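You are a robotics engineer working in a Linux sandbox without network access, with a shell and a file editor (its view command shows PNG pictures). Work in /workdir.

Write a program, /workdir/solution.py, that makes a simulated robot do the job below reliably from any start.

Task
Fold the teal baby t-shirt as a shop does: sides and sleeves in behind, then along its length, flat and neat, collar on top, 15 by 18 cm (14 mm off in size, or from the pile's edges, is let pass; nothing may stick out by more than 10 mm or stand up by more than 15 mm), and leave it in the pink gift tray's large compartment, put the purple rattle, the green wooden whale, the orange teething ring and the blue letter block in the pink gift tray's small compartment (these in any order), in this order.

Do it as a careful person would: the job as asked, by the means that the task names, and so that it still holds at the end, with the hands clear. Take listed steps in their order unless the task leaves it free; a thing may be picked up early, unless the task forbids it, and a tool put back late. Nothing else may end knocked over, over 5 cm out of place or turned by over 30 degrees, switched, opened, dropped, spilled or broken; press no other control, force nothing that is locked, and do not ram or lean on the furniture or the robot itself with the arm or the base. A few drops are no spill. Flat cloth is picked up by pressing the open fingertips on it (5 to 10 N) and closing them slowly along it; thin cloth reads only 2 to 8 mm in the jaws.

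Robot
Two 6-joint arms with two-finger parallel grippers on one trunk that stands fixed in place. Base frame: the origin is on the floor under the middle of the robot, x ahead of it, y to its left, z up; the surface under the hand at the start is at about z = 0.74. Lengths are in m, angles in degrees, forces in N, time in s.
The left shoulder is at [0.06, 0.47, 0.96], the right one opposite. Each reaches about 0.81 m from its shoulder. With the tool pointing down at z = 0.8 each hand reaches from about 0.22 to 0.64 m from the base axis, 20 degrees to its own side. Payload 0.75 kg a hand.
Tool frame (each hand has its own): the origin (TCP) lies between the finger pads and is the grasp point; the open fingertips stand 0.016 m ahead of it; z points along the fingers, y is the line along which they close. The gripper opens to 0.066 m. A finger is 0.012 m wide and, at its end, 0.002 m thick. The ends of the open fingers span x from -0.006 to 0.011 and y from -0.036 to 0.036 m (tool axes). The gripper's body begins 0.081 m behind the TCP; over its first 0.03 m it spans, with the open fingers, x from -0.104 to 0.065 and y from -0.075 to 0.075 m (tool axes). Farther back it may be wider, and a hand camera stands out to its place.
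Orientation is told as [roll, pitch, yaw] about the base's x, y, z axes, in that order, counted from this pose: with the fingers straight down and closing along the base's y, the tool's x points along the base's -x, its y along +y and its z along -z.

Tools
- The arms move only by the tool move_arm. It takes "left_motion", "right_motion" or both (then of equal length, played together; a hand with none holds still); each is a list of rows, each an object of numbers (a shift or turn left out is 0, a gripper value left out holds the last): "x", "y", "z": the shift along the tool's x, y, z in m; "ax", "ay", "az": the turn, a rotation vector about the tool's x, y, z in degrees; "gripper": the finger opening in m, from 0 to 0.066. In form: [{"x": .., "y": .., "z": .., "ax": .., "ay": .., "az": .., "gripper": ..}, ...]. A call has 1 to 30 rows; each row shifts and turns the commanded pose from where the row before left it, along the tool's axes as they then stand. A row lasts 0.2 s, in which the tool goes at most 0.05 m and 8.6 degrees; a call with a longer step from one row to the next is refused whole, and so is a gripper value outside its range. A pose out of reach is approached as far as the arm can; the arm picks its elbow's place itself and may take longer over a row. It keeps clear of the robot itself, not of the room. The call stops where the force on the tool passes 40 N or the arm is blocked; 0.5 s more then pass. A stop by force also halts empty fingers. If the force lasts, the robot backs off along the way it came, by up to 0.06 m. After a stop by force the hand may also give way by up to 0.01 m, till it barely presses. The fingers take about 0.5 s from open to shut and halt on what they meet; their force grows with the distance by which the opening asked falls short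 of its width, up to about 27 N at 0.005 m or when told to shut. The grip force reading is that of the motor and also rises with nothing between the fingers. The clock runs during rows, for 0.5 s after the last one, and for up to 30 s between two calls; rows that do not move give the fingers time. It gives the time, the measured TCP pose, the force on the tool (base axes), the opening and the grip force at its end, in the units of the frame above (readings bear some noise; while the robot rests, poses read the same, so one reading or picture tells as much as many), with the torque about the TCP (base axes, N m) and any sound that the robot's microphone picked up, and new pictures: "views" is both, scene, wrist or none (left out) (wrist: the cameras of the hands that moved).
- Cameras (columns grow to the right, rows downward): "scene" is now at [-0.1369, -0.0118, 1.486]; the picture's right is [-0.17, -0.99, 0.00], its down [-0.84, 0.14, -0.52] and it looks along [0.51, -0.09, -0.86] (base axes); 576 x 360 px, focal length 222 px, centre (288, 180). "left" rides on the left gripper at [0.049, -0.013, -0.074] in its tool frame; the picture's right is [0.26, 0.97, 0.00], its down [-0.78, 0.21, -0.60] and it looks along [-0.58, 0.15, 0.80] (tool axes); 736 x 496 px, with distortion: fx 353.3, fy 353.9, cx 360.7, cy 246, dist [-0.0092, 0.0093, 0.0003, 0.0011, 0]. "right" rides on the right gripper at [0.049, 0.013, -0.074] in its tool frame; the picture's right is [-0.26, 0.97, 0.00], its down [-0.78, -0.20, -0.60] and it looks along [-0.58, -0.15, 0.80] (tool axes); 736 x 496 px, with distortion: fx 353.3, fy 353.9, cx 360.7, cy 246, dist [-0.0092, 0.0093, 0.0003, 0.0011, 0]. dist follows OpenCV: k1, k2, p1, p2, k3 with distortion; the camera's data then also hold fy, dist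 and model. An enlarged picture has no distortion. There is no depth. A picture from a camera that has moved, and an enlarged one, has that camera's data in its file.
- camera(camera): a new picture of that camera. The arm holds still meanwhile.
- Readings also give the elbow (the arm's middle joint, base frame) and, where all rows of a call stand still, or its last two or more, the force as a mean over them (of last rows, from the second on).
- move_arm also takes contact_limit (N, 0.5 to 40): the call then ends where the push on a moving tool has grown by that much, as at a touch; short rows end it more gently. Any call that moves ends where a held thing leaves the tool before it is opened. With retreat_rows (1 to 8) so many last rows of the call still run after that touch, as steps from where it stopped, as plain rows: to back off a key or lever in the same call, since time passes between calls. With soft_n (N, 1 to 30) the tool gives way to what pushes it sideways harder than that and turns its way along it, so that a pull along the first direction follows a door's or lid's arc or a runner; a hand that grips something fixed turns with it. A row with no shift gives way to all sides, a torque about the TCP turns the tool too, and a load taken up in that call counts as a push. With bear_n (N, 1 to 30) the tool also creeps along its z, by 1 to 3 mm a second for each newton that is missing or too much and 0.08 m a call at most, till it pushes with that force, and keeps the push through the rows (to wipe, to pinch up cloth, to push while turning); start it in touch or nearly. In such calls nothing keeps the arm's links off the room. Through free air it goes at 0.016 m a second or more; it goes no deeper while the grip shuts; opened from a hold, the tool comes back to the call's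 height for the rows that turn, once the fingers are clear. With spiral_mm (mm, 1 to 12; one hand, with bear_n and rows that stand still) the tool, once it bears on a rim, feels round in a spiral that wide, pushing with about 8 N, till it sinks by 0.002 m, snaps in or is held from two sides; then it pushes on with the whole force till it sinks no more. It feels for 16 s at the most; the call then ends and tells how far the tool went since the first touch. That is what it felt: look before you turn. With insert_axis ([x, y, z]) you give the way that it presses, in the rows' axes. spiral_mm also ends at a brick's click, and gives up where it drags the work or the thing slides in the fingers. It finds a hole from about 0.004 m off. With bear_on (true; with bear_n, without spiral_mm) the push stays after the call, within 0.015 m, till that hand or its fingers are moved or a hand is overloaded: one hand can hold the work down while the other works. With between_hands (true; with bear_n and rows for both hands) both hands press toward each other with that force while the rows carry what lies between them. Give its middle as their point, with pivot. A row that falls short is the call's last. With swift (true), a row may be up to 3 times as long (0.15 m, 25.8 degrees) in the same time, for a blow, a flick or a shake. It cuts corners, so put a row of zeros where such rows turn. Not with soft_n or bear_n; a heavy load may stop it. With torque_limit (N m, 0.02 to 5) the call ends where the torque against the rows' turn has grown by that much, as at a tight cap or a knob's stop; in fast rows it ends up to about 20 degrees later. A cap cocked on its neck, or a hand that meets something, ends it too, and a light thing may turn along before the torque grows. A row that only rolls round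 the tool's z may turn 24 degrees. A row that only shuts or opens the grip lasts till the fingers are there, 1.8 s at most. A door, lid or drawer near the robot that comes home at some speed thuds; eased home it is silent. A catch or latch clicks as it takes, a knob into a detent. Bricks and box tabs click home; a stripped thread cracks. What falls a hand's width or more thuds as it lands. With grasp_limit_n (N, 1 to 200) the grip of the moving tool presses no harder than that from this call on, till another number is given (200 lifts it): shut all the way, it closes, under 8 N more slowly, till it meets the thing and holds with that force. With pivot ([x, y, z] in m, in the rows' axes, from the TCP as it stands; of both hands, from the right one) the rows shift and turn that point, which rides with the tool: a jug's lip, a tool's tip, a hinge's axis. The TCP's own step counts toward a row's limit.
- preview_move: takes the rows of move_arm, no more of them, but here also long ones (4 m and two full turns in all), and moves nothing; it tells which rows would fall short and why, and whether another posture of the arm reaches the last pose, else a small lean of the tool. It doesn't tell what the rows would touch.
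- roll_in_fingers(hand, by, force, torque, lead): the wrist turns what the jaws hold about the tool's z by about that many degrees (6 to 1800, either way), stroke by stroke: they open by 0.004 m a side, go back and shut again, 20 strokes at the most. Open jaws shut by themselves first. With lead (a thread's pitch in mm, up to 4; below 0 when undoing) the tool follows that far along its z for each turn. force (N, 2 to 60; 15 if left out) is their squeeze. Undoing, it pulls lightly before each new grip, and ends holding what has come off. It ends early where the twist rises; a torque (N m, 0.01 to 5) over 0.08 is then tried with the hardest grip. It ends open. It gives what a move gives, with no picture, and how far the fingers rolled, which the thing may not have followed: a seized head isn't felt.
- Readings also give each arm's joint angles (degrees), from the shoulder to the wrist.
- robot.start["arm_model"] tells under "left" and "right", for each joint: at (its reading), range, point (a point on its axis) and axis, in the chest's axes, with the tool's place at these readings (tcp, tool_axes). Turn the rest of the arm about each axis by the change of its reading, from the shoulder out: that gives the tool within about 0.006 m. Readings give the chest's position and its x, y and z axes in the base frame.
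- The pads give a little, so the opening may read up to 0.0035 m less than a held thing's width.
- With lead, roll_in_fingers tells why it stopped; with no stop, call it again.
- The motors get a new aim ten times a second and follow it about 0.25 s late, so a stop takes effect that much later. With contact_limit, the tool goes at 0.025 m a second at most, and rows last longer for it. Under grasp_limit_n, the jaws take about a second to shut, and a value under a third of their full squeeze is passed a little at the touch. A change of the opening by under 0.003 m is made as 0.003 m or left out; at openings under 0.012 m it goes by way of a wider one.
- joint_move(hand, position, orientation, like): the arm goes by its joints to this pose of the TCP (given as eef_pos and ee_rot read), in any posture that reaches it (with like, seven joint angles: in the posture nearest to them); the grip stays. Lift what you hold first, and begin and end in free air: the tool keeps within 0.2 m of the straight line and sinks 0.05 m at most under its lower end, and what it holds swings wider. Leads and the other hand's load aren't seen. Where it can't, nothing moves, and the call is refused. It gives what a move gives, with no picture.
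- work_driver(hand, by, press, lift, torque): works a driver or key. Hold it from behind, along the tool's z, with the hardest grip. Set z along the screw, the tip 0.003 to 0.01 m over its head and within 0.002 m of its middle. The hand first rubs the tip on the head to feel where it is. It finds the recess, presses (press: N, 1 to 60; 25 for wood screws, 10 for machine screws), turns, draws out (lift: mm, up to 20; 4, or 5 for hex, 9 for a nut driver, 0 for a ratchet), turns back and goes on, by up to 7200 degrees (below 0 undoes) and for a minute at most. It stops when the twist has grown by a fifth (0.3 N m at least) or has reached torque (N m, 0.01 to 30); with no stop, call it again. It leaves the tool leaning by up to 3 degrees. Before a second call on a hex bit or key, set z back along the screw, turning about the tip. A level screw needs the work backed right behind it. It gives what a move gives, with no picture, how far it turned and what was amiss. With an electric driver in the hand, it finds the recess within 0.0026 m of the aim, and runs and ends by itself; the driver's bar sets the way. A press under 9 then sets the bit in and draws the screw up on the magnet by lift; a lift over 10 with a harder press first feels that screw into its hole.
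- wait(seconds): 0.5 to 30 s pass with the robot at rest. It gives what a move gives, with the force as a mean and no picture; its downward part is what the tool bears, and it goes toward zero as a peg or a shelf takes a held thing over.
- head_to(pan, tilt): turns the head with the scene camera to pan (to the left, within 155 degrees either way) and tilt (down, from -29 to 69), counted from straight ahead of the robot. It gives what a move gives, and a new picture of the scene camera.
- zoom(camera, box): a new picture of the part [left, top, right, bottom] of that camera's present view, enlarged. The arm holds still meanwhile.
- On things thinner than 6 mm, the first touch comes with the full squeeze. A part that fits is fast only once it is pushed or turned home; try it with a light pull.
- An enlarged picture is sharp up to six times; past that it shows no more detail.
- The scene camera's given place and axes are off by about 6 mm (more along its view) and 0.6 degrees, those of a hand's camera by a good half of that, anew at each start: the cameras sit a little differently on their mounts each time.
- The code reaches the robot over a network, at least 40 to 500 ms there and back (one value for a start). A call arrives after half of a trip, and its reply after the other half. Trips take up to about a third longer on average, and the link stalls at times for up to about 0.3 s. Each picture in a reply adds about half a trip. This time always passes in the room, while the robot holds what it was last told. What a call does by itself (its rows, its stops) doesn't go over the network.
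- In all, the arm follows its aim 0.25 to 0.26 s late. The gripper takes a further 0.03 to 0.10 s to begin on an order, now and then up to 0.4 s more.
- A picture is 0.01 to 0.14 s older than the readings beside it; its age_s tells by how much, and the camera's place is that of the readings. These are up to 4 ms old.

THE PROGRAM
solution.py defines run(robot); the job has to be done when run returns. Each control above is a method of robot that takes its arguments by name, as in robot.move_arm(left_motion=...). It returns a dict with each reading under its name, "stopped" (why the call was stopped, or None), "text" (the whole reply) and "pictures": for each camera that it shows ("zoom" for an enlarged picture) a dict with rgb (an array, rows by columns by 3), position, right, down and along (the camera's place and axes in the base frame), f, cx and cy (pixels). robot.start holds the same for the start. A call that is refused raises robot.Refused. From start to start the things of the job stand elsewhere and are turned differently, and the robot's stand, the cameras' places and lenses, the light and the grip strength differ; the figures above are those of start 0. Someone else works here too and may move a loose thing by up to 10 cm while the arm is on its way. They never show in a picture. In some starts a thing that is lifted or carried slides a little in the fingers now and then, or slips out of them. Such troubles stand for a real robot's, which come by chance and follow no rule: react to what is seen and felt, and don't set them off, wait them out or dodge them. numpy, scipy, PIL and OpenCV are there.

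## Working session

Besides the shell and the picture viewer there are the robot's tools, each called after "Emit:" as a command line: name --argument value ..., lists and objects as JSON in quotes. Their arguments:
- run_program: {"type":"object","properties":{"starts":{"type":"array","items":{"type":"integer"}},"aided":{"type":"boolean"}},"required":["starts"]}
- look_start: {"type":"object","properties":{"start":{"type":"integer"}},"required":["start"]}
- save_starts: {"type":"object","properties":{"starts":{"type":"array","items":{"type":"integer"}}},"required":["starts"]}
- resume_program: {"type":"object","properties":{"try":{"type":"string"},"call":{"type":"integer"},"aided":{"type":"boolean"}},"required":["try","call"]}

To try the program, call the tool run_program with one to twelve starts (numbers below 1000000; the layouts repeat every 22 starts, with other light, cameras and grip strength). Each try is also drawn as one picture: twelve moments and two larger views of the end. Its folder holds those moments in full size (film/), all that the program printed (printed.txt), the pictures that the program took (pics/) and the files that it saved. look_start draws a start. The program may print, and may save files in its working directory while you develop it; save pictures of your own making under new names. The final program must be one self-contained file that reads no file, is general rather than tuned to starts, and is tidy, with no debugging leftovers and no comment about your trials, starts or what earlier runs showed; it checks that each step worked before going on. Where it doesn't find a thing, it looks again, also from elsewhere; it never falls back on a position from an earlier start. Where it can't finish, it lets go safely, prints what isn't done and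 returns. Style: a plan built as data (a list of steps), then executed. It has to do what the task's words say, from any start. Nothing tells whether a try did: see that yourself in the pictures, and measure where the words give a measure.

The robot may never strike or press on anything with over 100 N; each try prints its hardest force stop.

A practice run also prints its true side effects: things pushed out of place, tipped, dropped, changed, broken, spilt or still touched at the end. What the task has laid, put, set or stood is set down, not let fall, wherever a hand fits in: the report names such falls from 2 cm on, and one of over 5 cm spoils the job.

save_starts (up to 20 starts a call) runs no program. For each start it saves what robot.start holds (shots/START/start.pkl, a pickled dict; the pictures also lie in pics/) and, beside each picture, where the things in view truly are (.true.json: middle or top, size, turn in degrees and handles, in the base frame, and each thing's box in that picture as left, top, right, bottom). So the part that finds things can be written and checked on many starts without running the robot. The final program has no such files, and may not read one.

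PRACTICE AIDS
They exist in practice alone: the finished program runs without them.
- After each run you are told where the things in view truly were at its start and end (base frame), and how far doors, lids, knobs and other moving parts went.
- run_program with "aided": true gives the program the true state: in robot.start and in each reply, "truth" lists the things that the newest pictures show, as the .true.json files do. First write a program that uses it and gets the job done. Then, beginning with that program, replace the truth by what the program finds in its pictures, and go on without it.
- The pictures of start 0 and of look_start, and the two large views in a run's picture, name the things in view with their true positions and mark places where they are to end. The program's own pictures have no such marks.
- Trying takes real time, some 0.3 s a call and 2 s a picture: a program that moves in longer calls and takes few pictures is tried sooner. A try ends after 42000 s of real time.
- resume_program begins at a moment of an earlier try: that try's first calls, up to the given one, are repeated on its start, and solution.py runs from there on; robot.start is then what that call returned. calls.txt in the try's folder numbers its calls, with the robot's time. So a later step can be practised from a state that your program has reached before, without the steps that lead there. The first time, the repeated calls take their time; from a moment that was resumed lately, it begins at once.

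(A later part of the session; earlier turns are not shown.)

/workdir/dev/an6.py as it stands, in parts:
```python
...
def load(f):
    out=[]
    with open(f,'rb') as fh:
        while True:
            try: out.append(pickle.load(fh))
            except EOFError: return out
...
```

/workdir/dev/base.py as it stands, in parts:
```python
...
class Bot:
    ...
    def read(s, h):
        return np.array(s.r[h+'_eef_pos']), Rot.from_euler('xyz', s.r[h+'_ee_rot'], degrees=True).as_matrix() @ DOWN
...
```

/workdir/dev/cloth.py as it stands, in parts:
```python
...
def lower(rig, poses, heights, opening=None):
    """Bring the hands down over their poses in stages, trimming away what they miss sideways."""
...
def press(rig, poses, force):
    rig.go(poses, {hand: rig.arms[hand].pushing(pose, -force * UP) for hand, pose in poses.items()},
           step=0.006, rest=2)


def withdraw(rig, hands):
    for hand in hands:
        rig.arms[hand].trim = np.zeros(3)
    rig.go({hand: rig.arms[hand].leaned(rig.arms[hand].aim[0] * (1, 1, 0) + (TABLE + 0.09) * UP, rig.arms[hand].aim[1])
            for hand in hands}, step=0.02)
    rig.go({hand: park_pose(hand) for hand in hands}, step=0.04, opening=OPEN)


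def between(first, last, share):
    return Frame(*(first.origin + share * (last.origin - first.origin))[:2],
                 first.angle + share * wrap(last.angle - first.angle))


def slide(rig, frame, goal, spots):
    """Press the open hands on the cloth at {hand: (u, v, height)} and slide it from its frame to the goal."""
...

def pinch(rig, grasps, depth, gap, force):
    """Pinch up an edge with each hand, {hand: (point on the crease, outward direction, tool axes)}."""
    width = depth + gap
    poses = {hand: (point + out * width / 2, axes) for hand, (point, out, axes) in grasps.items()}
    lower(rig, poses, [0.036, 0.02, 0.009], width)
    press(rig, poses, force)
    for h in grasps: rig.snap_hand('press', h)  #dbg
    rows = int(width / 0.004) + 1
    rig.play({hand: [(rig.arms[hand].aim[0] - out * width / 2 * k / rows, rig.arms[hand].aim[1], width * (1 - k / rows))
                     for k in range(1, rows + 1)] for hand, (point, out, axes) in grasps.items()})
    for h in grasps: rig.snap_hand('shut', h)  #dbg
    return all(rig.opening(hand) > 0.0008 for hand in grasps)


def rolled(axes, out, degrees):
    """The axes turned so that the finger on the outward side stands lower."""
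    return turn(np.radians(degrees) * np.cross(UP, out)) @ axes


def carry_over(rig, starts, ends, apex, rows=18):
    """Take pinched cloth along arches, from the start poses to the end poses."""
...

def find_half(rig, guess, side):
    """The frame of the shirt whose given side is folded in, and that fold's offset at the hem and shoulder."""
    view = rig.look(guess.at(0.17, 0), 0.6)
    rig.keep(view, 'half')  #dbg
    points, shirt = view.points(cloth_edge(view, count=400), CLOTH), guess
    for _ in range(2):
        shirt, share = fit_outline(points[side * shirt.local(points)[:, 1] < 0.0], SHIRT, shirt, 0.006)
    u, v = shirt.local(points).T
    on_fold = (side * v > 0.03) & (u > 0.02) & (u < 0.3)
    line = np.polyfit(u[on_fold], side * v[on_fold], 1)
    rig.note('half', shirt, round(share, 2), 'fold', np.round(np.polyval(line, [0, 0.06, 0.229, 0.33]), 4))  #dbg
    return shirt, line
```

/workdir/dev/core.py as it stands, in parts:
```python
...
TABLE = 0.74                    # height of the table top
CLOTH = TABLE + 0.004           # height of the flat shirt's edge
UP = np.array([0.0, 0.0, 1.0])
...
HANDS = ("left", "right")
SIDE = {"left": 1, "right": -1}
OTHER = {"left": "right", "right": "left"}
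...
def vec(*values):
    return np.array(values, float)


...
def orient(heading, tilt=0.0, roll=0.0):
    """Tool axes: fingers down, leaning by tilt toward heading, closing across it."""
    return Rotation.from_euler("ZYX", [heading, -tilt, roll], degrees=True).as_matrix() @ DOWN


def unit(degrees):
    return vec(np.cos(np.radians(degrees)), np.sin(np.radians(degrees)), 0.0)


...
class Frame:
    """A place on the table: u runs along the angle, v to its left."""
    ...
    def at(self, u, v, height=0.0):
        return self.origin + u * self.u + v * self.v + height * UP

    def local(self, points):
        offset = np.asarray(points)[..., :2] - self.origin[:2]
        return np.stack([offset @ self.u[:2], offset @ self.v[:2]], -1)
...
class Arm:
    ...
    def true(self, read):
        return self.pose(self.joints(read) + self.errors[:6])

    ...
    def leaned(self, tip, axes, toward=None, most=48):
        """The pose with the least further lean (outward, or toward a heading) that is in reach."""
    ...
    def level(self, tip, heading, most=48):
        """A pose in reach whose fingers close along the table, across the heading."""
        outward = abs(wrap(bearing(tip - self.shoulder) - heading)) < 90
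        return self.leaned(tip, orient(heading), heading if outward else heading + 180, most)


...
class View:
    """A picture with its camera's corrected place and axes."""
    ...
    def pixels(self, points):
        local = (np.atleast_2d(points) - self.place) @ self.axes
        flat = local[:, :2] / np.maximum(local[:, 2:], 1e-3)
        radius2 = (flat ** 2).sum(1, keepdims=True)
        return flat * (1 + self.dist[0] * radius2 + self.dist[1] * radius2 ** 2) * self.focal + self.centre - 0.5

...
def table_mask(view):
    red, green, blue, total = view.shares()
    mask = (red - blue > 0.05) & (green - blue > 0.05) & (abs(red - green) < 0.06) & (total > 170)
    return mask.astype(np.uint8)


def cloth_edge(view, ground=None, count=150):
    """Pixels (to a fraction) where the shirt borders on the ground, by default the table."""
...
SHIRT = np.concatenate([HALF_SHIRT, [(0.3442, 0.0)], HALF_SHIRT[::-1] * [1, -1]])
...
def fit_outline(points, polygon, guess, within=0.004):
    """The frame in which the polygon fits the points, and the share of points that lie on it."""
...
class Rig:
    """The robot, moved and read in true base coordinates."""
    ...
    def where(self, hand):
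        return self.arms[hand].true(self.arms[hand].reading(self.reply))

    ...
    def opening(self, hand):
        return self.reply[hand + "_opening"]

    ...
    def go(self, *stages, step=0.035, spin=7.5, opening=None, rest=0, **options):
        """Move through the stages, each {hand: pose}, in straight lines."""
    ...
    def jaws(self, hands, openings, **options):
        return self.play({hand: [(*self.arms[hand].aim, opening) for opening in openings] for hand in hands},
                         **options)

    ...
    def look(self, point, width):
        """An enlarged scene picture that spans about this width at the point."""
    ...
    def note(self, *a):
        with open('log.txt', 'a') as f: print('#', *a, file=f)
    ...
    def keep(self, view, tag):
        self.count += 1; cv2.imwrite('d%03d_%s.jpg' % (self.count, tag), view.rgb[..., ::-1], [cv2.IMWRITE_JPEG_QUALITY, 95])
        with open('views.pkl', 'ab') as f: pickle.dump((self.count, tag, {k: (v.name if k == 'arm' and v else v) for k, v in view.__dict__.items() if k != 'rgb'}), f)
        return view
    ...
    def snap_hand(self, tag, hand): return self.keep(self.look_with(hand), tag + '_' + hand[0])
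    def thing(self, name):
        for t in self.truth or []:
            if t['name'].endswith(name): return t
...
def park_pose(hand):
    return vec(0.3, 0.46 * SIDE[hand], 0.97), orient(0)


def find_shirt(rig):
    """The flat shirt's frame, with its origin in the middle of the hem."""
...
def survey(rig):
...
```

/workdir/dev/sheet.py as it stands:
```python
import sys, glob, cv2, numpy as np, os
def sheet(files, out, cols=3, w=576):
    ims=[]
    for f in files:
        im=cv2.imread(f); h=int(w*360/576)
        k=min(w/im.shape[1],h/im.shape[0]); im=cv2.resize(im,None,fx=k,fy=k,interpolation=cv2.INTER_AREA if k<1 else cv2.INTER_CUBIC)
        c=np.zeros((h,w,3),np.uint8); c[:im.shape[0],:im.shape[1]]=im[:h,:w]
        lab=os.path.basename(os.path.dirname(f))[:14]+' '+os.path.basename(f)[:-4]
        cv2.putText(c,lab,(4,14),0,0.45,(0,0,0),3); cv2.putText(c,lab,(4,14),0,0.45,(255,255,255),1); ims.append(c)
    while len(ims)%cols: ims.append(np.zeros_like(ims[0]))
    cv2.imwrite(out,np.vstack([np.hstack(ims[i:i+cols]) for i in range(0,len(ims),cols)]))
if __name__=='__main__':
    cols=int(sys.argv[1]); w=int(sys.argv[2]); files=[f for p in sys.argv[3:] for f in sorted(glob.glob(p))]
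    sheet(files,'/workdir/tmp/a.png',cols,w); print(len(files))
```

```bash
cd /workdir && python3 dev/sheet.py 5 384 'runs/011_start22/d00[2-6]*' 'runs/011_start44/d00[2-6]*' 'runs/011_start66/d00[2-6]*' 'runs/011_start88/d00[2-6]*'; for k in 22 44 66 88; do tail -5 runs/011_start$k/log.txt | sed -E 's/ w[0-9]+ t[0-9.]+//' | cut -c1-170; echo; done
```

```text
20
press     | l [409 144 744] e[ 5 -5 10] r[-1 -1  0] F[-3  3  9] o22.2 g1 
run       | l [408 142 744] e[ 5 -3  9] r[-1 -1  0] F[-7  7 12] o14.1 g0 
run       | l [408 139 744] e[ 5 -2 10] r[ 0 -1  0] F[-7  7 12] o6.9 g0 
run       | l [409 137 744] e[ 5 -1 10] r[ 0 -1  0] F[-6  8 12] o1.9 g33 
run       | l [407 142 764] e[-1 -2 -9] r[1 0 0] F[ 8 -7 -5] o1.9 g33 

press     | l [410 145 745] e[ 4 -3  9] r[-1 -1  0] F[ 3 -2  8] o21.4 g0 
run       | l [410 148 745] e[4 0 8] r[ 0 -1  0] F[ 2  0 12] o15.0 g1 
run       | l [410 147 745] e[ 4 -2  9] r[-1 -1  0] F[ 0  1 10] o7.1 g0 
run       | l [410 145 745] e[ 4 -3  9] r[-1 -1  0] F[ 1  0 10] o1.4 g33 
run       | l [404 149 762] e[ -6   5 -11] r[1 1 0] F[ 0  0 -6] o1.4 g34 

press     | l [406 140 743] e[ 3 -3  9] r[-1 -1  0] F[ 1 -1  8] o33.9 g0 
run       | l [406 146 742] e[3 2 8] r[0 0 1] F[-3  4 12] o23.1 g2 
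run       | l [406 145 742] e[3 1 8] r[ 0 -1  1] F[-3  4 11] o11.7 g0 
run       | l [406 143 743] e[ 3 -1  9] r[-1 -1  0] F[-2  2  9] o2.4 g26 
run       | l [402 144 763] e[ -6   6 -10] r[1 1 0] F[ 3 -2 -5] o2.4 g26 

press     | l [410 124 745] e[ 6 -5 11] r[-1 -1  0] F[-2  2 11] o40.1 g0 
run       | l [410 123 745] e[ 5 -6 11] r[-1 -1  0] F[-1  1 10] o25.8 g1 
run       | l [409 122 745] e[ 5 -6 11] r[-1 -1  0] F[ 0  0 10] o12.9 g2 
run       | l [409 122 745] e[ 5 -6 11] r[-1 -1  0] F[-2  1 11] o4.0 g8 
run       | l [406 128 761] e[ -4   3 -12] r[1 1 0] F[ 3 -2 -6] o3.6 g8 
```

View /workdir/tmp/a.png

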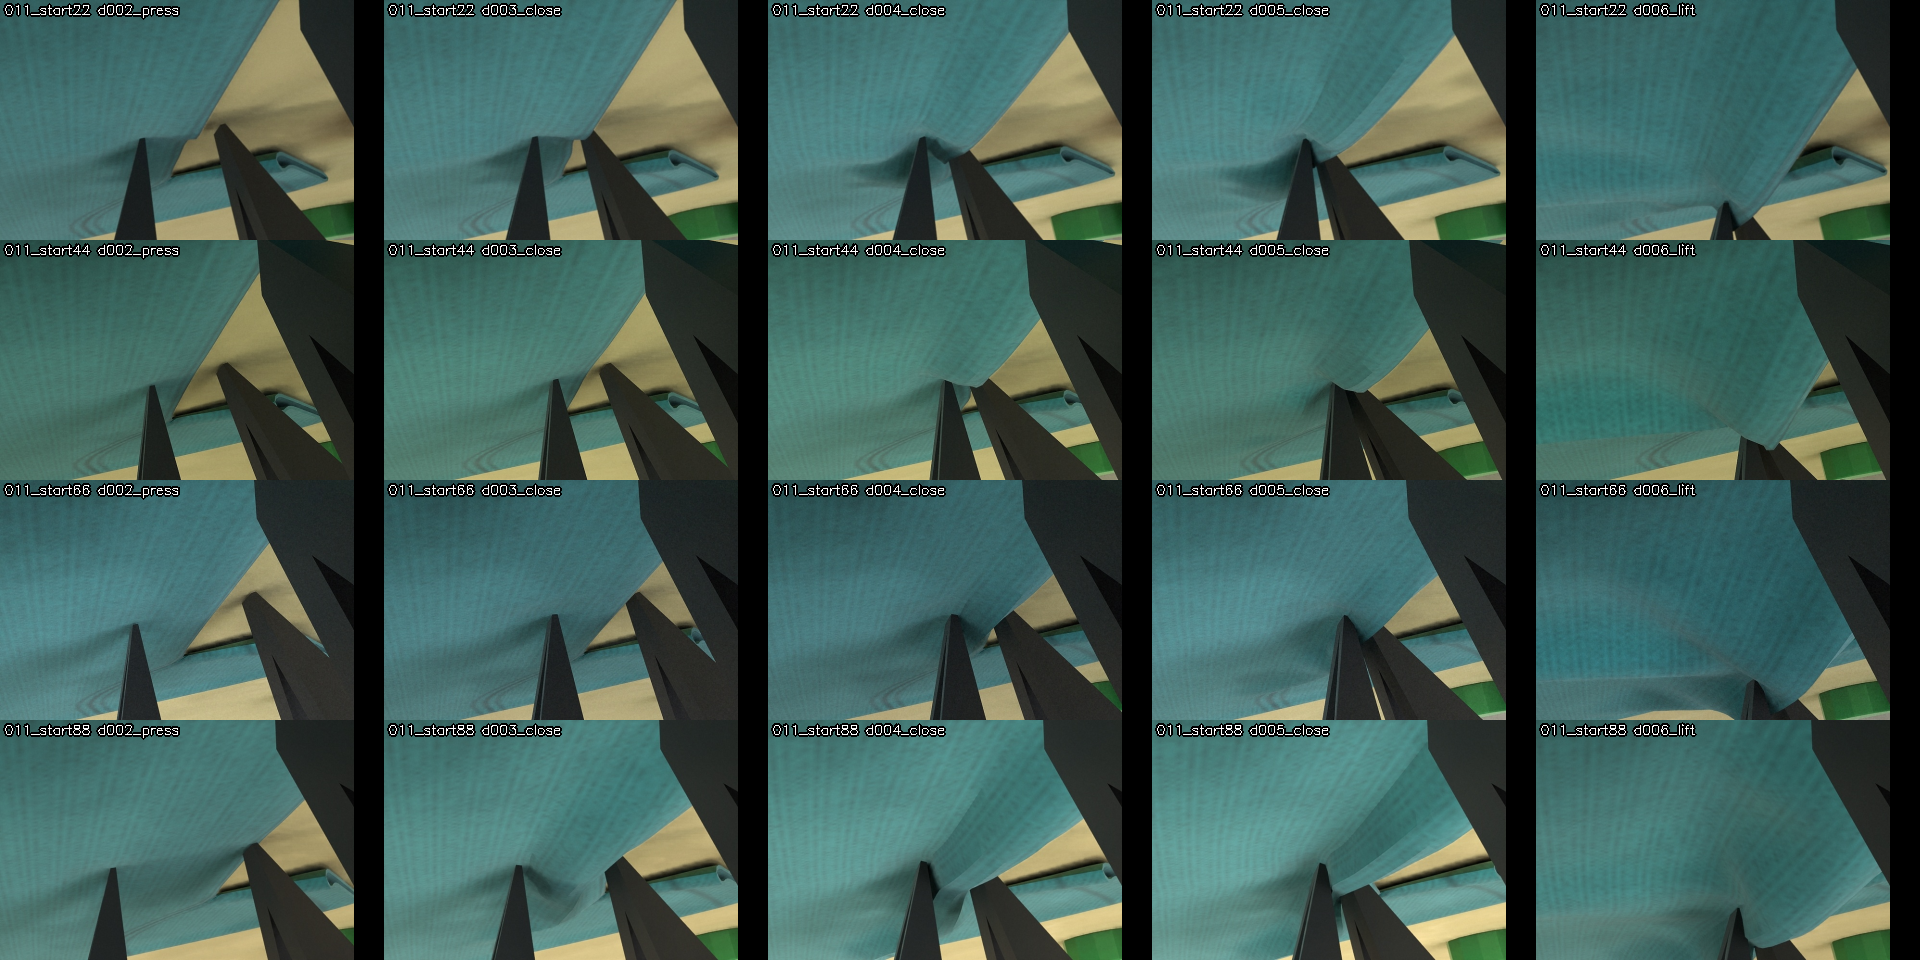

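```bash
cd /workdir && cat > dev/an8.py <<'EOF'
import pickle, json, glob
exec(open('/workdir/dev/core.py').read())
for k in range(22):
    st = pickle.load(open('/workdir/shots/%d/start.pkl'%k,'rb')); v = View(st['pictures']['scene']); m = table_mask(v)
    tr = json.load(open(glob.glob('/workdir/shots/%d/pics/*scene*.true.json'%k)[0]))
    tr = tr if isinstance(tr, list) else tr.get('things', tr)
    sh = [t for t in tr if 'shirt' in t['name']][0]; hem = np.array(sh['own_corners'][:2])
    out=[]
    for y in (-0.3,-0.19,0.2,0.3,0.4):
        xs = np.arange(0.12,0.5,0.002); px = np.round(v.pixels(np.c_[xs, np.full_like(xs,y), np.full_like(xs,TABLE)])).astype(int)
        ok = m[np.clip(px[:,1],0,359), np.clip(px[:,0],0,575)]>0
        ok = np.convolve(ok, np.ones(4),'valid')==4
        out.append(round(xs[ok.argmax()],3) if ok.any() else None)
    xs = np.arange(0.6,1.3,0.004); px = np.round(v.pixels(np.c_[xs, 0*xs+0.1, np.full_like(xs,TABLE)])).astype(int); ok = m[np.clip(px[:,1],0,359), np.clip(px[:,0],0,575)]>0
    print(k, 'hem', hem[:,0], 'edge', out, 'chest', st['chest position'])
EOF
python3 dev/an8.py
```

```text
0 hem [0.269 0.256] edge [np.float64(0.224), np.float64(0.226), np.float64(0.226), np.float64(0.222), np.float64(0.224)] chest [-0.0001, 0.0, 0.96]
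1 hem [0.208 0.192] edge [np.float64(0.22), np.float64(0.22), np.float64(0.226), np.float64(0.228), np.float64(0.228)] chest [0.0, 0.0001, 0.96]
2 hem [0.277 0.279] edge [np.float64(0.234), np.float64(0.234), np.float64(0.232), np.float64(0.232), np.float64(0.232)] chest [0.0, -0.0, 0.9602]
3 hem [0.263 0.273] edge [np.float64(0.238), np.float64(0.236), np.float64(0.232), np.float64(0.234), np.float64(0.23)] chest [-0.0001, 0.0, 0.96]
4 hem [0.261 0.26 ] edge [np.float64(0.226), np.float64(0.226), np.float64(0.224), np.float64(0.224), np.float64(0.224)] chest [0.0001, 0.0001, 0.9599]
5 hem [0.251 0.276] edge [np.float64(0.222), np.float64(0.22), np.float64(0.224), np.float64(0.226), np.float64(0.226)] chest [0.0, 0.0001, 0.96]
6 hem [0.277 0.25 ] edge [np.float64(0.226), np.float64(0.228), np.float64(0.23), np.float64(0.228), np.float64(0.232)] chest [-0.0001, 0.0, 0.96]
7 hem [0.241 0.259] edge [np.float64(0.226), np.float64(0.228), np.float64(0.232), np.float64(0.234), np.float64(0.238)] chest [0.0, 0.0, 0.9601]
8 hem [0.28 0.3 ] edge [np.float64(0.208), np.float64(0.206), np.float64(0.206), np.float64(0.208), np.float64(0.206)] chest [0.0001, 0.0001, 0.96]
9 hem [0.269 0.247] edge [np.float64(0.22), np.float64(0.222), np.float64(0.222), np.float64(0.218), np.float64(0.22)] chest [0.0001, 0.0, 0.9601]
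10 hem [0.283 0.284] edge [np.float64(0.222), np.float64(0.222), np.float64(0.22), np.float64(0.22), np.float64(0.218)] chest [0.0001, 0.0, 0.9599]
11 hem [0.204 0.211] edge [np.float64(0.212), np.float64(0.212), np.float64(0.214), np.float64(0.214), np.float64(0.218)] chest [-0.0001, 0.0001, 0.9599]
12 hem [0.19  0.212] edge [None, np.float64(0.234), np.float64(0.236), np.float64(0.27), np.float64(0.236)] chest [0.0, 0.0001, 0.9601]
13 hem [0.237 0.238] edge [np.float64(0.234), np.float64(0.234), np.float64(0.232), np.float64(0.234), np.float64(0.234)] chest [-0.0, -0.0, 0.96]
14 hem [0.26  0.276] edge [np.float64(0.236), np.float64(0.24), np.float64(0.236), np.float64(0.236), np.float64(0.238)] chest [0.0001, 0.0001, 0.96]
15 hem [0.314 0.315] edge [np.float64(0.224), np.float64(0.226), np.float64(0.226), np.float64(0.228), np.float64(0.224)] chest [0.0002, 0.0001, 0.9602]
16 hem [0.274 0.275] edge [np.float64(0.212), np.float64(0.214), np.float64(0.21), np.float64(0.212), np.float64(0.214)] chest [-0.0003, -0.0001, 0.96]
17 hem [0.19  0.207] edge [np.float64(0.216), np.float64(0.22), None, np.float64(0.224), np.float64(0.224)] chest [-0.0002, 0.0, 0.9601]
18 hem [0.275 0.274] edge [np.float64(0.22), np.float64(0.22), np.float64(0.22), np.float64(0.22), np.float64(0.222)] chest [0.0001, 0.0001, 0.96]
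19 hem [0.281 0.282] edge [np.float64(0.208), np.float64(0.206), np.float64(0.212), np.float64(0.212), np.float64(0.206)] chest [-0.0001, -0.0, 0.9601]
20 hem [0.243 0.242] edge [np.float64(0.226), np.float64(0.22), np.float64(0.218), np.float64(0.218), np.float64(0.218)] chest [-0.0002, -0.0001, 0.9601]
21 hem [0.306 0.279] edge [np.float64(0.228), np.float64(0.226), np.float64(0.224), np.float64(0.224), np.float64(0.224)] chest [0.0, 0.0001, 0.96]
```

```bash
cd /workdir && python3 - <<'EOF'
s = open('dev/cloth.py').read()
a = s.index('def withdraw'); b = s.index('def between')
s = s[:a] + '''def withdraw(rig, hands):
    """Lift the hands and park them, the one nearer to the robot first."""
    for hand in hands:
        rig.arms[hand].trim = np.zeros(3)
    rig.go({hand: rig.arms[hand].leaned(rig.arms[hand].aim[0] * (1, 1, 0) + (TABLE + 0.1) * UP, rig.arms[hand].aim[1])
            for hand in hands}, step=0.02)
    first = min(hands, key=lambda hand: rig.arms[hand].aim[0][0])
    tip, axes = rig.arms[first].aim
    rig.go({first: (tip + vec(0, 0.14 * SIDE[first], 0.03), axes)}, {hand: park_pose(hand) for hand in hands}, step=0.04)


''' + s[b:]
a = s.index('def pinch'); b = s.index('def rolled')
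s = s[:a] + '''def pinch(rig, grasps, width, force):
    """Pinch up an edge with each hand, {hand: (point for the inner finger, outward direction, tool axes)}."""
    poses = {hand: (point + out * width / 2, axes) for hand, (point, out, axes) in grasps.items()}
    lower(rig, poses, [0.036, 0.02, 0.009], width)
    press(rig, poses, force)
    for h in grasps: rig.snap_hand('press', h)  #dbg
    rig.jaws(grasps, np.linspace(width, 0, int(width / 0.004) + 2)[1:])
    for h in grasps: rig.snap_hand('shut', h)  #dbg
    return all(rig.opening(hand) > 0.0008 for hand in grasps)


''' + s[b:]
a = s.index('def find_half')
s = s[:a] + '''def folded_outline(folds):
    """The shirt's outline, cut along the folds {side: (slope, offset)}."""
    polygon = SHIRT
    for side, line in folds.items():
        beyond, cut = side * polygon[:, 1] - np.polyval(line, polygon[:, 0]), []
        for k, point in enumerate(polygon):
            if beyond[k] * beyond[k - 1] < 0:
                cut.append(point + (polygon[k - 1] - point) * beyond[k] / (beyond[k] - beyond[k - 1]))
            if beyond[k] <= 0:
                cut.append(point)
        polygon = np.array(cut)
    return polygon


def measure_fold(rig, guess, folds, side, tag='half'):
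    """The shirt's frame as its other half shows it, and the line of the fold on this side (None if hidden)."""
    view = rig.look(guess.at(0.17, 0), 0.6)
    rig.keep(view, tag)  #dbg
    points, shirt = view.points(cloth_edge(view, count=400), CLOTH), guess
    outline = folded_outline({other: line for other, line in folds.items() if other != side})
    for _ in range(2):
        shirt, share = fit_outline(points[side * shirt.local(points)[:, 1] < 0.02], outline, shirt, 0.006)
    u, v = shirt.local(points).T
    on_fold = (side * v > 0.04) & (u > 0.02) & (u < 0.31)
    line = np.polyfit(u[on_fold], side * v[on_fold], 1) if on_fold.sum() > 10 else None
    rig.note(tag, shirt, round(share, 2), len(points), 'fold', None if line is None else (np.round(np.polyval(line, [0.03, 0.24]), 4), np.round([u[on_fold].min(), u[on_fold].max()], 2)))  #dbg
    return shirt, line
'''
open('dev/cloth.py','w').write(s)
s = open('dev/core.py').read()
s = s.replace("    def thing(self, name):", "    def lean(self, R): return round(float(np.degrees(np.arccos(np.clip(-R[2, 2], -1, 1)))))\n    def thing(self, name):")
open('dev/core.py','w').write(s)
EOF
cat > dev/e8.py <<'EOF'

def start_no(): return int(os.getcwd().split('start')[-1])

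def fold_side(rig, shirt, folds, hand, P, line=(0, 0.076), under=(0.006, 0.006)):
    s = SIDE[hand]; other = OTHER[hand]; a = shirt.angle
    grasps, creases = {}, {}
    for h, (u, v), skew, z in ((hand, (0.229, 0.197), 32, under[0]), (other, (P['hu'], 0.1356), 0, under[1])):
        out = unit(a + s * (90 + skew))
        point = shirt.at(u, s * v, 0.002) - out * P['depth']
        creases[h] = *shirt.local(point), skew, z
        axes = rig.arms[h].leaned(point + 0.01 * out, rolled(orient(a + s * skew), out, P['roll']), a)[1]
        grasps[h] = point, out, axes
    def ends(shirt, short, high):
        poses = {}
        for h, (u, v, skew, z) in creases.items():
            goal = shirt.at(u, s * (2 * np.polyval(line, u) + P['slack'] + short) - v, z + 0.006 + high)
            poses[h] = rig.arms[h].level(goal, shirt.angle - s * skew)
            if h == other: poses[h] = goal, rolled(poses[h][1], s * shirt.v, -P['eroll'])
        return poses
    ok = pinch(rig, grasps, P['depth'] + P['gap'], P['press'])
    rig.note('tilts', [rig.lean(g[2]) for g in grasps.values()], [rig.lean(e[1]) for e in ends(shirt, 0, 0).values()])
    carry_over(rig, {h: (rig.where(h)[0], g[2]) for h, g in grasps.items()}, ends(shirt, 0.02, 0.012), P['apex'])
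    shirt, _ = measure_fold(rig, shirt, folds, s, 'short')
    rig.go(ends(shirt, 0, 0), step=0.008)
    for h in grasps: rig.snap_hand('end', h)
    rig.jaws(grasps, [0.012, 0.024, 0.024])
    withdraw(rig, HANDS)
    shirt, folds[s] = measure_fold(rig, shirt, folds, s, 'done'); rig.note(rig.thing('shirt')['top_z'])
    return shirt

def work_frame(s, hu, ang=22, x=0.278, y=0.056):
    p = vec(x, s * y, 0) - Frame(0, 0, s * ang).at(hu, s * 0.13)
    return Frame(p[0], p[1], s * ang)

def run(robot):
    rig = Rig(robot); k = start_no() // 22
    shirt = survey(rig); folds = {}
    P = dict(depth=0.014, gap=0.006, press=6, hu=0.03, apex=0.7, roll=8, slack=0.01, eroll=0)
    P.update({0: {}, 1: dict(depth=0.019), 2: dict(depth=0.011, eroll=25), 3: dict(roll=4, press=8), 4: dict(roll=12, eroll=25), 5: dict(hu=0.018, eroll=25, apex=0.9)}[k])
    goal = work_frame(1, P['hu'])
    slide(rig, shirt, goal, {h: (0.17, 0.09 * SIDE[h], 0.004) for h in HANDS})
    shirt = find_shirt(rig); rig.note('goal', goal, 'got', shirt)
    shirt = fold_side(rig, shirt, folds, 'left', P)
    goal = work_frame(-1, P['hu'], 14)
    slide(rig, shirt, goal, {'left': (0.23, 0.05, 0.010), 'right': (0.12, -0.095, 0.004)})
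    shirt, line = measure_fold(rig, goal, folds, 1, 'slid'); rig.note('goal', goal)
    shirt = fold_side(rig, shirt, folds, 'right', P, np.array([0, 0.152]) - folds[1], (0.014, 0.006))
EOF
cat dev/core.py dev/cloth.py dev/e8.py > solution.py; python3 -c "import ast;ast.parse(open('solution.py').read())"
```

```text
(no output)
```

Emit:
run_program --starts '[4,26,48,70,92,114]' --aided true

```text
start 4: the program ran to its end; ended at 144 s after 81 calls; force stops 0; side effects: none; picture: runs/012_start4/film.png
truly, at the start (base frame, m): pink gift tray's large compartment top [0.454, -0.375, 0.744], turned -77.0 degrees; teal baby t-shirt middle [0.443, 0.006, 0.742], its own corners (two of the hem, then the upper outer ends) [[0.261, -0.13, 0.742], [0.26, 0.14, 0.744], [0.529, 0.216, 0.743], [0.531, -0.203, 0.743]], the middle of its top edge [0.603, 0.007, 0.742], 100% lying open; purple rattle middle [0.358, 0.433, 0.756], turned 87.0 degrees; pink gift tray's small compartment top [0.616, -0.338, 0.744], turned -77.0 degrees; green wooden whale middle [0.73, 0.289, 0.75], turned 135.0 degrees; orange teething ring middle [0.611, 0.297, 0.748], turned -146.0 degrees; blue letter block middle [0.475, 0.469, 0.758], turned -139.0 degrees
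truly, at the end (base frame, m): pink gift tray's large compartment top [0.454, -0.375, 0.744], turned -77.0 degrees; teal baby t-shirt middle [0.45, 0.02, 0.747], its own corners (two of the hem, then the upper outer ends) [[0.262, 0.004, 0.749], [0.284, 0.089, 0.757], [0.517, -0.038, 0.754], [0.539, 0.044, 0.761]], the middle of its top edge [0.604, -0.016, 0.742], 56% lying open; purple rattle middle [0.358, 0.433, 0.756], turned 87.0 degrees; pink gift tray's small compartment top [0.616, -0.338, 0.744], turned -77.0 degrees; green wooden whale middle [0.73, 0.289, 0.75], turned 135.0 degrees; orange teething ring middle [0.611, 0.297, 0.748], turned -146.0 degrees; blue letter block middle [0.475, 0.469, 0.758], turned -139.0 degrees; pink gift tray middle [0.51, -0.362, 0.765], turned -77.0 degrees; blue marble box middle [0.34, -0.755, 0.758], turned -85.0 degrees; green puzzle box middle [0.44, -0.755, 0.758], turned -93.0 degrees

start 26: the program ran to its end; ended at 163 s after 81 calls; force stops 0; side effects: none; picture: runs/012_start26/film.png
truly, at the start (base frame, m): pink gift tray's large compartment top [0.453, -0.375, 0.744], turned -77.0 degrees; teal baby t-shirt middle [0.443, 0.006, 0.742], its own corners (two of the hem, then the upper outer ends) [[0.261, -0.13, 0.742], [0.26, 0.139, 0.744], [0.529, 0.215, 0.743], [0.531, -0.203, 0.743]], the middle of its top edge [0.603, 0.007, 0.742], 100% lying open; purple rattle middle [0.358, 0.433, 0.756], turned 87.0 degrees; pink gift tray's small compartment top [0.616, -0.339, 0.744], turned -77.0 degrees; green wooden whale middle [0.73, 0.289, 0.75], turned 135.0 degrees; orange teething ring middle [0.611, 0.297, 0.748], turned -146.0 degrees; blue letter block middle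 [0.475, 0.469, 0.758], turned -139.0 degrees; pink gift tray middle [0.51, -0.362, 0.765], turned -77.0 degrees
truly, at the end (base frame, m): pink gift tray's large compartment top [0.453, -0.375, 0.744], turned -77.0 degrees; teal baby t-shirt middle [0.448, 0.023, 0.746], its own corners (two of the hem, then the upper outer ends) [[0.269, 0.025, 0.756], [0.284, 0.092, 0.759], [0.521, -0.037, 0.751], [0.542, 0.041, 0.759]], the middle of its top edge [0.604, -0.009, 0.742], 57% lying open; purple rattle middle [0.358, 0.433, 0.756], turned 87.0 degrees; pink gift tray's small compartment top [0.616, -0.339, 0.744], turned -77.0 degrees; green wooden whale middle [0.73, 0.289, 0.75], turned 135.0 degrees; orange teething ring middle [0.611, 0.297, 0.748], turned -146.0 degrees; blue letter block middle [0.475, 0.469, 0.758], turned -139.0 degrees; pink gift tray middle [0.51, -0.362, 0.765], turned -77.0 degrees; blue marble box middle [0.34, -0.755, 0.758], turned -85.0 degrees; green puzzle box middle [0.44, -0.755, 0.758], turned -93.0 degrees

start 48: the program ran to its end; ended at 157 s after 81 calls; force stops 0; side effects: none; picture: runs/012_start48/film.png
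truly, at the start (base frame, m): pink gift tray's large compartment top [0.454, -0.375, 0.744], turned -77.0 degrees; teal baby t-shirt middle [0.443, 0.006, 0.742], its own corners (two of the hem, then the upper outer ends) [[0.261, -0.13, 0.742], [0.26, 0.14, 0.744], [0.529, 0.216, 0.743], [0.531, -0.203, 0.743]], the middle of its top edge [0.603, 0.007, 0.742], 100% lying open; purple rattle middle [0.358, 0.433, 0.756], turned 87.0 degrees; pink gift tray's small compartment top [0.616, -0.338, 0.744], turned -77.0 degrees; green wooden whale middle [0.73, 0.289, 0.75], turned 135.0 degrees; orange teething ring middle [0.611, 0.297, 0.748], turned -146.0 degrees; blue letter block middle [0.475, 0.469, 0.758], turned -139.0 degrees; pink gift tray middle [0.51, -0.362, 0.765], turned -77.0 degrees
truly, at the end (base frame, m): pink gift tray's large compartment top [0.454, -0.375, 0.744], turned -77.0 degrees; teal baby t-shirt middle [0.477, 0.007, 0.744], its own corners (two of the hem, then the upper outer ends) [[0.309, -0.124, 0.742], [0.295, 0.082, 0.757], [0.537, -0.005, 0.755], [0.59, -0.167, 0.742]], the middle of its top edge [0.627, 0.05, 0.742], 81% lying open; purple rattle middle [0.358, 0.433, 0.756], turned 87.0 degrees; pink gift tray's small compartment top [0.616, -0.338, 0.744], turned -77.0 degrees; green wooden whale middle [0.73, 0.289, 0.75], turned 135.0 degrees; orange teething ring middle [0.611, 0.297, 0.748], turned -146.0 degrees; blue letter block middle [0.475, 0.469, 0.758], turned -139.0 degrees; pink gift tray middle [0.51, -0.362, 0.765], turned -77.0 degrees; blue marble box middle [0.34, -0.755, 0.758], turned -85.0 degrees; green puzzle box middle [0.44, -0.755, 0.758], turned -93.0 degrees

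start 70: the program crashed; ended at 118 s after 73 calls; force stops 0; side effects: baby tee is still touched; picture: runs/012_start70/film.png
truly, at the start (base frame, m): pink gift tray's large compartment top [0.454, -0.375, 0.744], turned -77.0 degrees; teal baby t-shirt middle [0.443, 0.006, 0.742], its own corners (two of the hem, then the upper outer ends) [[0.261, -0.13, 0.742], [0.26, 0.14, 0.744], [0.529, 0.216, 0.743], [0.531, -0.203, 0.743]], the middle of its top edge [0.603, 0.007, 0.742], 100% lying open; purple rattle middle [0.358, 0.433, 0.756], turned 87.0 degrees; pink gift tray's small compartment top [0.616, -0.338, 0.744], turned -77.0 degrees; green wooden whale middle [0.73, 0.289, 0.75], turned 135.0 degrees; orange teething ring middle [0.611, 0.297, 0.748], turned -146.0 degrees; blue letter block middle [0.475, 0.469, 0.758], turned -139.0 degrees; pink gift tray middle [0.51, -0.362, 0.765], turned -77.0 degrees
truly, at the end (base frame, m): pink gift tray's large compartment top [0.454, -0.375, 0.744], turned -77.0 degrees; teal baby t-shirt middle [0.446, 0.025, 0.744], its own corners (two of the hem, then the upper outer ends) [[0.251, -0.055, 0.742], [0.298, 0.192, 0.742], [0.576, 0.209, 0.745], [0.472, -0.19, 0.748]], the middle of its top edge [0.6, -0.011, 0.742], 100% lying open; pink gift tray's small compartment top [0.616, -0.338, 0.744], turned -77.0 degrees; green wooden whale middle [0.73, 0.289, 0.75], turned 135.0 degrees; orange teething ring middle [0.611, 0.297, 0.748], turned -146.0 degrees; blue letter block middle [0.475, 0.469, 0.758], turned -139.0 degrees; pink gift tray middle [0.51, -0.362, 0.765], turned -77.0 degrees
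Traceback (most recent call last):
  File "solution.py", line 655, in run
    shirt = fold_side(rig, shirt, folds, 'right', P, np.array([0, 0.152]) - folds[1], (0.014, 0.006))
  File "solution.py", line 630, in fold_side
    carry_over(rig, {h: (rig.where(h)[0], g[2]) for h, g in grasps.items()}, ends(shirt, 0.02, 0.012), P['apex'])
    ~~~~~~~~~~^^^^^^^^^^^^^^^^^^^^^^^^^^^^^^^^^^^^^^^^^^^^^^^^^^^^^^^^^^^^^^^^^^^^^^^^^^^^^^^^^^^^^^^^^^^^^^^^^^^
  File "solution.py", line 579, in carry_over
    rig.play({hand: path[1:] for hand, path in paths.items()})
    ~~~~~~~~^^^^^^^^^^^^^^^^^^^^^^^^^^^^^^^^^^^^^^^^^^^^^^^^^^
  File "solution.py", line 323, in play
    self.reply = self.robot.move_arm(**motions, **options)
                 ~~~~~~~~~~~~~~~~~~~^^^^^^^^^^^^^^^^^^^^^^
Refused: row 8 steps farther than a row can; nothing moved

start 92: the program ran to its end; ended at 132 s after 81 calls; force stops 0; side effects: none; picture: runs/012_start92/film.png
truly, at the start (base frame, m): pink gift tray's large compartment top [0.453, -0.375, 0.744], turned -77.0 degrees; teal baby t-shirt middle [0.443, 0.006, 0.742], its own corners (two of the hem, then the upper outer ends) [[0.261, -0.13, 0.742], [0.26, 0.139, 0.744], [0.529, 0.215, 0.743], [0.531, -0.203, 0.743]], the middle of its top edge [0.603, 0.007, 0.742], 100% lying open; purple rattle middle [0.358, 0.433, 0.756], turned 87.0 degrees; pink gift tray's small compartment top [0.616, -0.339, 0.744], turned -77.0 degrees; green wooden whale middle [0.73, 0.289, 0.75], turned 135.0 degrees; orange teething ring middle [0.611, 0.297, 0.748], turned -146.0 degrees; blue letter block middle [0.475, 0.469, 0.758], turned -139.0 degrees; pink gift tray middle [0.51, -0.362, 0.765], turned -77.0 degrees
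truly, at the end (base frame, m): pink gift tray's large compartment top [0.453, -0.375, 0.744], turned -77.0 degrees; teal baby t-shirt middle [0.456, 0.028, 0.747], its own corners (two of the hem, then the upper outer ends) [[0.269, 0.015, 0.748], [0.289, 0.115, 0.751], [0.524, -0.025, 0.752], [0.549, 0.047, 0.758]], the middle of its top edge [0.61, -0.008, 0.742], 58% lying open; purple rattle middle [0.358, 0.433, 0.756], turned 87.0 degrees; pink gift tray's small compartment top [0.616, -0.339, 0.744], turned -77.0 degrees; green wooden whale middle [0.73, 0.289, 0.75], turned 135.0 degrees; orange teething ring middle [0.611, 0.297, 0.748], turned -146.0 degrees; blue letter block middle [0.475, 0.469, 0.758], turned -139.0 degrees; pink gift tray middle [0.51, -0.362, 0.765], turned -77.0 degrees; blue marble box middle [0.34, -0.755, 0.758], turned -85.0 degrees; green puzzle box middle [0.44, -0.755, 0.758], turned -93.0 degrees

start 114: the program ran to its end; ended at 123 s after 81 calls; force stops 0; side effects: none; picture: runs/012_start114/film.png
truly, at the start (base frame, m): pink gift tray's large compartment top [0.453, -0.375, 0.744], turned -77.0 degrees; teal baby t-shirt middle [0.443, 0.006, 0.742], its own corners (two of the hem, then the upper outer ends) [[0.261, -0.13, 0.742], [0.26, 0.139, 0.744], [0.529, 0.215, 0.743], [0.531, -0.203, 0.743]], the middle of its top edge [0.603, 0.007, 0.742], 100% lying open; purple rattle middle [0.358, 0.433, 0.756], turned 87.0 degrees; pink gift tray's small compartment top [0.616, -0.339, 0.744], turned -77.0 degrees; green wooden whale middle [0.73, 0.289, 0.75], turned 135.0 degrees; orange teething ring middle [0.611, 0.297, 0.748], turned -146.0 degrees; blue letter block middle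 [0.475, 0.469, 0.758], turned -139.0 degrees
truly, at the end (base frame, m): pink gift tray's large compartment top [0.453, -0.375, 0.744], turned -77.0 degrees; teal baby t-shirt middle [0.46, 0.02, 0.747], its own corners (two of the hem, then the upper outer ends) [[0.282, 0.028, 0.757], [0.295, 0.096, 0.758], [0.518, -0.046, 0.752], [0.549, 0.047, 0.762]], the middle of its top edge [0.616, -0.015, 0.742], 55% lying open; purple rattle middle [0.358, 0.433, 0.756], turned 87.0 degrees; pink gift tray's small compartment top [0.616, -0.339, 0.744], turned -77.0 degrees; green wooden whale middle [0.73, 0.289, 0.75], turned 135.0 degrees; orange teething ring middle [0.611, 0.297, 0.748], turned -146.0 degrees; blue letter block middle [0.475, 0.469, 0.758], turned -139.0 degrees; pink gift tray middle [0.51, -0.362, 0.765], turned -77.0 degrees; blue marble box middle [0.34, -0.755, 0.758], turned -85.0 degrees; green puzzle box middle [0.44, -0.755, 0.758], turned -93.0 degrees
```

```bash
cd /workdir; A=""; for k in 4 26 48 70 92 114; do d=runs/012_start$k; A="$A $d/d004* $d/d005* $d/d008* $(ls $d/d* | tail -4|head -1) $(ls $d/d* | tail -1)"; done; python3 dev/sheet.py 5 384 $A; for k in 4 26 48 70 92 114; do echo $k; grep -E '^(pinch|# [a-z]+ )|stopped|reach' runs/012_start$k/log.txt | grep -v calib | sed -E 's/ w[0-9]+ t[0-9.]+//; s/r\[[^]]*\] //g; s/array//g' | cut -c1-200; done
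```

```text
30
4
# goal Frame(0.2989, -0.0758, 22.0) got Frame(0.2935, -0.0701, 20.1)
pinch     | l [442 193 745] e[ 3 -2 10] F[-1  1 11] o2.4 g22 | r [276  66 746] e[ 5  6 14] F[-1 -2 11] o2.2 g26 
# tilts [8, 11] [30, 0]
# short Frame(0.2848, -0.0572, 20.2) 1.0 575 fold (([0.072 , 0.0726]), ([0.02, 0.29]))
# done Frame(0.2818, -0.0555, 20.7) 1.0 478 fold (([0.0718, 0.0719]), ([0.02, 0.31]))
# slid Frame(0.2745, 0.0733, -12.3) 1.0 480 fold (([0.0791, 0.0769]), ([0.02, 0.31]))
# goal Frame(0.2803, 0.0774, -14.0)
pinch     | r [ 456 -167  743] e[2 2 8] F[0 0 9] o2.3 g26 | l [276 -66 747] e[ 5 -8 16] F[ 1  0 12] o0.0 g21 
# tilts [8, 12] [31, 0]
# short Frame(0.2735, 0.0696, -12.8) 1.0 397 fold (([0.0938, 0.0864]), ([0.02, 0.28]))
# done Frame(0.2727, 0.0686, -12.8) 0.95 400 fold (([0.0933, 0.0838]), ([0.02, 0.31]))
26
# goal Frame(0.2989, -0.0758, 22.0) got Frame(0.2949, -0.0715, 20.4)
pinch     | l [444 191 743] e[ 3 -1  8] F[-1  1  8] o4.8 g3 | r [278  63 744] e[ 4  6 12] F[ 1  4 10] o2.4 g10 
# tilts [8, 9] [29, 0]
# short Frame(0.2867, -0.0592, 20.9) 1.0 577 fold (([0.077, 0.073]), ([0.02, 0.31]))
# done Frame(0.2841, -0.0623, 22.1) 1.0 473 fold (([0.0782, 0.0721]), ([0.02, 0.31]))
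# slid Frame(0.2737, 0.0727, -11.9) 1.0 482 fold (([0.0799, 0.0773]), ([0.02, 0.31]))
# goal Frame(0.2803, 0.0774, -14.0)
pinch     | r [ 457 -163  741] e[0 0 0] F[0 0 5] o5.2 g0 | l [277 -62 745] e[0 0 0] F[ 0  1 11] o3.6 g1 stopped in row 6 (left hand): the held thing left the tool; the commanded pose is now the measur
# tilts [8, 11] [30, 0]
# short Frame(0.2716, 0.0662, -11.8) 1.0 423 fold (([0.0852, 0.0858]), ([0.02, 0.29]))
# done Frame(0.2701, 0.0629, -10.6) 0.95 401 fold (([0.0848, 0.0871]), ([0.02, 0.31]))
48
# goal Frame(0.2989, -0.0758, 22.0) got Frame(0.2927, -0.0681, 19.9)
pinch     | l [444 193 742] e[ 6 -4  7] F[0 1 8] o2.4 g24 | r [276  71 745] e[ 5  7 14] F[ 1  2 10] o4.6 g2 
# tilts [8, 12] [30, 25]
carry_ove | l [452 165 794] e[0 0 0] F[ 2 -2  1] o2.4 g24 | r [281  55 762] e[0 0 0] F[ 2  7 -1] o0.0 g19 stopped in row 4 (right hand): the held thing left the tool; the commanded pose is now the mea
# short Frame(0.2877, -0.0624, 21.6) 1.0 776 fold (([0.0577, 0.1463]), ([0.19, 0.3 ]))
fold_side | l [512  13 756] e[0 0 0] F[-10  13   3] o2.4 g24 | r [298 -14 747] e[-4  3 -5] F[ 7  8 -1] o0.0 g19  left hand out of reach, approached as far as the arm can: row 22 (row 22: the arm would
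# done Frame(0.2880, -0.0635, 21.7) 1.0 478 fold (([0.0864, 0.0795]), ([0.02, 0.31]))
# slid Frame(0.2839, -0.0122, 11.4) 0.73 487 fold (([0.0846, 0.0749]), ([0.02, 0.31]))
# goal Frame(0.2803, 0.0774, -14.0)
lower     | r [ 543 -153  814] e[-5  4 36] F[-7 -5  2] o16.8 g0 | l [ 338 -135  809] e[0 0 0] F[-2 18  4] o16.6 g0  left hand out of reach, approached as far as the arm can: row 20 (row 20: joint 2 at
lower     | r [ 545 -156  809] e[-4  2 47] F[-11  -6   2] o16.8 g0 | l [ 338 -134  808] e[0 0 0] F[-4 18  3] o16.6 g0  left hand out of reach, approached as far as the arm can: row 1 (row 1: joint 2 a
lower     | r [ 548 -157  808] e[ 0  0 57] F[-12  -7   2] o16.8 g0 | l [ 338 -133  807] e[0 0 0] F[-3 18  4] o16.6 g0  left hand out of reach, approached as far as the arm can: row 1 (row 1: joint 2 a
press     | r [ 549 -157  807] e[ 5  5 75] F[-12  -7   1] o16.8 g0 | l [ 338 -133  806] e[0 0 0] F[-1  7  2] o16.6 g0  left hand out of reach, approached as far as the arm can: row 1 (row 1: joint 2 a
pinch     | r [ 549 -157  805] e[ 6  5 73] F[-8 -5  0] o0.0 g18 | l [ 338 -133  805] e[0 0 0] F[-1  7  2] o0.0 g19 
# tilts [8, 49] [33, 25]
# short Frame(0.2986, 0.0048, 5.7) 1.0 785 fold (([0.1382, 0.16  ]), ([0.02, 0.31]))
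# done Frame(0.2952, 0.0239, 1.9) 0.84 498 fold (([0.1361, 0.1688]), ([0.02, 0.31]))
70
# goal Frame(0.2989, -0.0758, 22.0) got Frame(0.2919, -0.0671, 19.4)
pinch     | l [444 195 743] e[0 0 0] F[ 0  0 10] o6.1 g0 | r [277  69 745] e[0 0 0] F[ 1  2 13] o5.8 g0 stopped in row 4 (left hand): the held thing left the tool; the commanded pose is now the measur
# tilts [4, 6] [29, 0]
# short Frame(0.2907, -0.0599, 20.1) 1.0 411 fold (([0.1237, 0.1678]), ([0.02, 0.31]))
# done Frame(0.2903, -0.0611, 20.3) 1.0 559 fold (([0.1238, 0.1686]), ([0.02, 0.31]))
# slid Frame(0.2706, 0.0715, -11.5) 1.0 583 fold (([0.1189, 0.1674]), ([0.02, 0.31]))
# goal Frame(0.2803, 0.0774, -14.0)
pinch     | r [ 458 -165  742] e[ 5  4 10] F[ 0  0 10] o2.2 g33 | l [275 -65 743] e[ 6 -7 14] F[ 0  1 14] o3.6 g5 
# tilts [4, 5] [48, 0]
92
# goal Frame(0.2989, -0.0758, 22.0) got Frame(0.2899, -0.0684, 19.9)
pinch     | l [440 193 744] e[ 4 -3  9] F[-1  1 10] o2.1 g33 | r [272  68 745] e[ 5  6 14] F[-1 -4  9] o0.0 g26 
# tilts [12, 18] [29, 25]
# short Frame(0.2860, -0.0600, 20.7) 1.0 665 fold (([0.0814, 0.0756]), ([0.02, 0.3 ]))
# done Frame(0.2847, -0.0614, 21.2) 1.0 480 fold (([0.0837, 0.0765]), ([0.02, 0.31]))
# slid Frame(0.2779, 0.0729, -12.5) 1.0 488 fold (([0.0864, 0.0823]), ([0.02, 0.31]))
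# goal Frame(0.2803, 0.0774, -14.0)
pinch     | r [ 457 -168  742] e[1 2 8] F[-2 -1  7] o4.2 g5 | l [278 -68 747] e[ 6 -9 17] F[ 1 -2 15] o0.0 g26 
# tilts [12, 21] [35, 25]
# short Frame(0.2763, 0.0686, -12.6) 1.0 438 fold (([0.0913, 0.081 ]), ([0.02, 0.26]))
# done Frame(0.2769, 0.0681, -11.4) 0.94 408 fold (([0.0879, 0.0843]), ([0.02, 0.31]))
114
# goal Frame(0.3100, -0.0713, 22.0) got Frame(0.3025, -0.0649, 19.8)
pinch     | l [451 197 743] e[ 1 -2  8] F[-3  2 11] o2.2 g33 | r [275  66 744] e[ 5  4 12] F[ 1  3 10] o1.2 g24 
# tilts [8, 11] [31, 25]
# short Frame(0.2989, -0.0579, 21.5) 1.0 661 fold (([0.0817, 0.0687]), ([0.02, 0.28]))
# done Frame(0.2973, -0.0585, 22.4) 1.0 473 fold (([0.0808, 0.0701]), ([0.02, 0.31]))
# slid Frame(0.2854, 0.0673, -11.5) 1.0 484 fold (([0.084 , 0.0749]), ([0.02, 0.31]))
# goal Frame(0.2920, 0.0745, -14.0)
pinch     | r [ 472 -169  741] e[4 4 7] F[-4 -2  7] o4.2 g4 | l [277 -70 745] e[ 6 -9 13] F[ 0  2 14] o2.2 g31 
# tilts [8, 14] [32, 25]
# short Frame(0.2813, 0.0578, -10.9) 1.0 422 fold (([0.0812, 0.081 ]), ([0.02, 0.28]))
# done Frame(0.2811, 0.0599, -11.5) 0.97 778 fold (([0.0812, 0.0809]), ([0.02, 0.31]))
```

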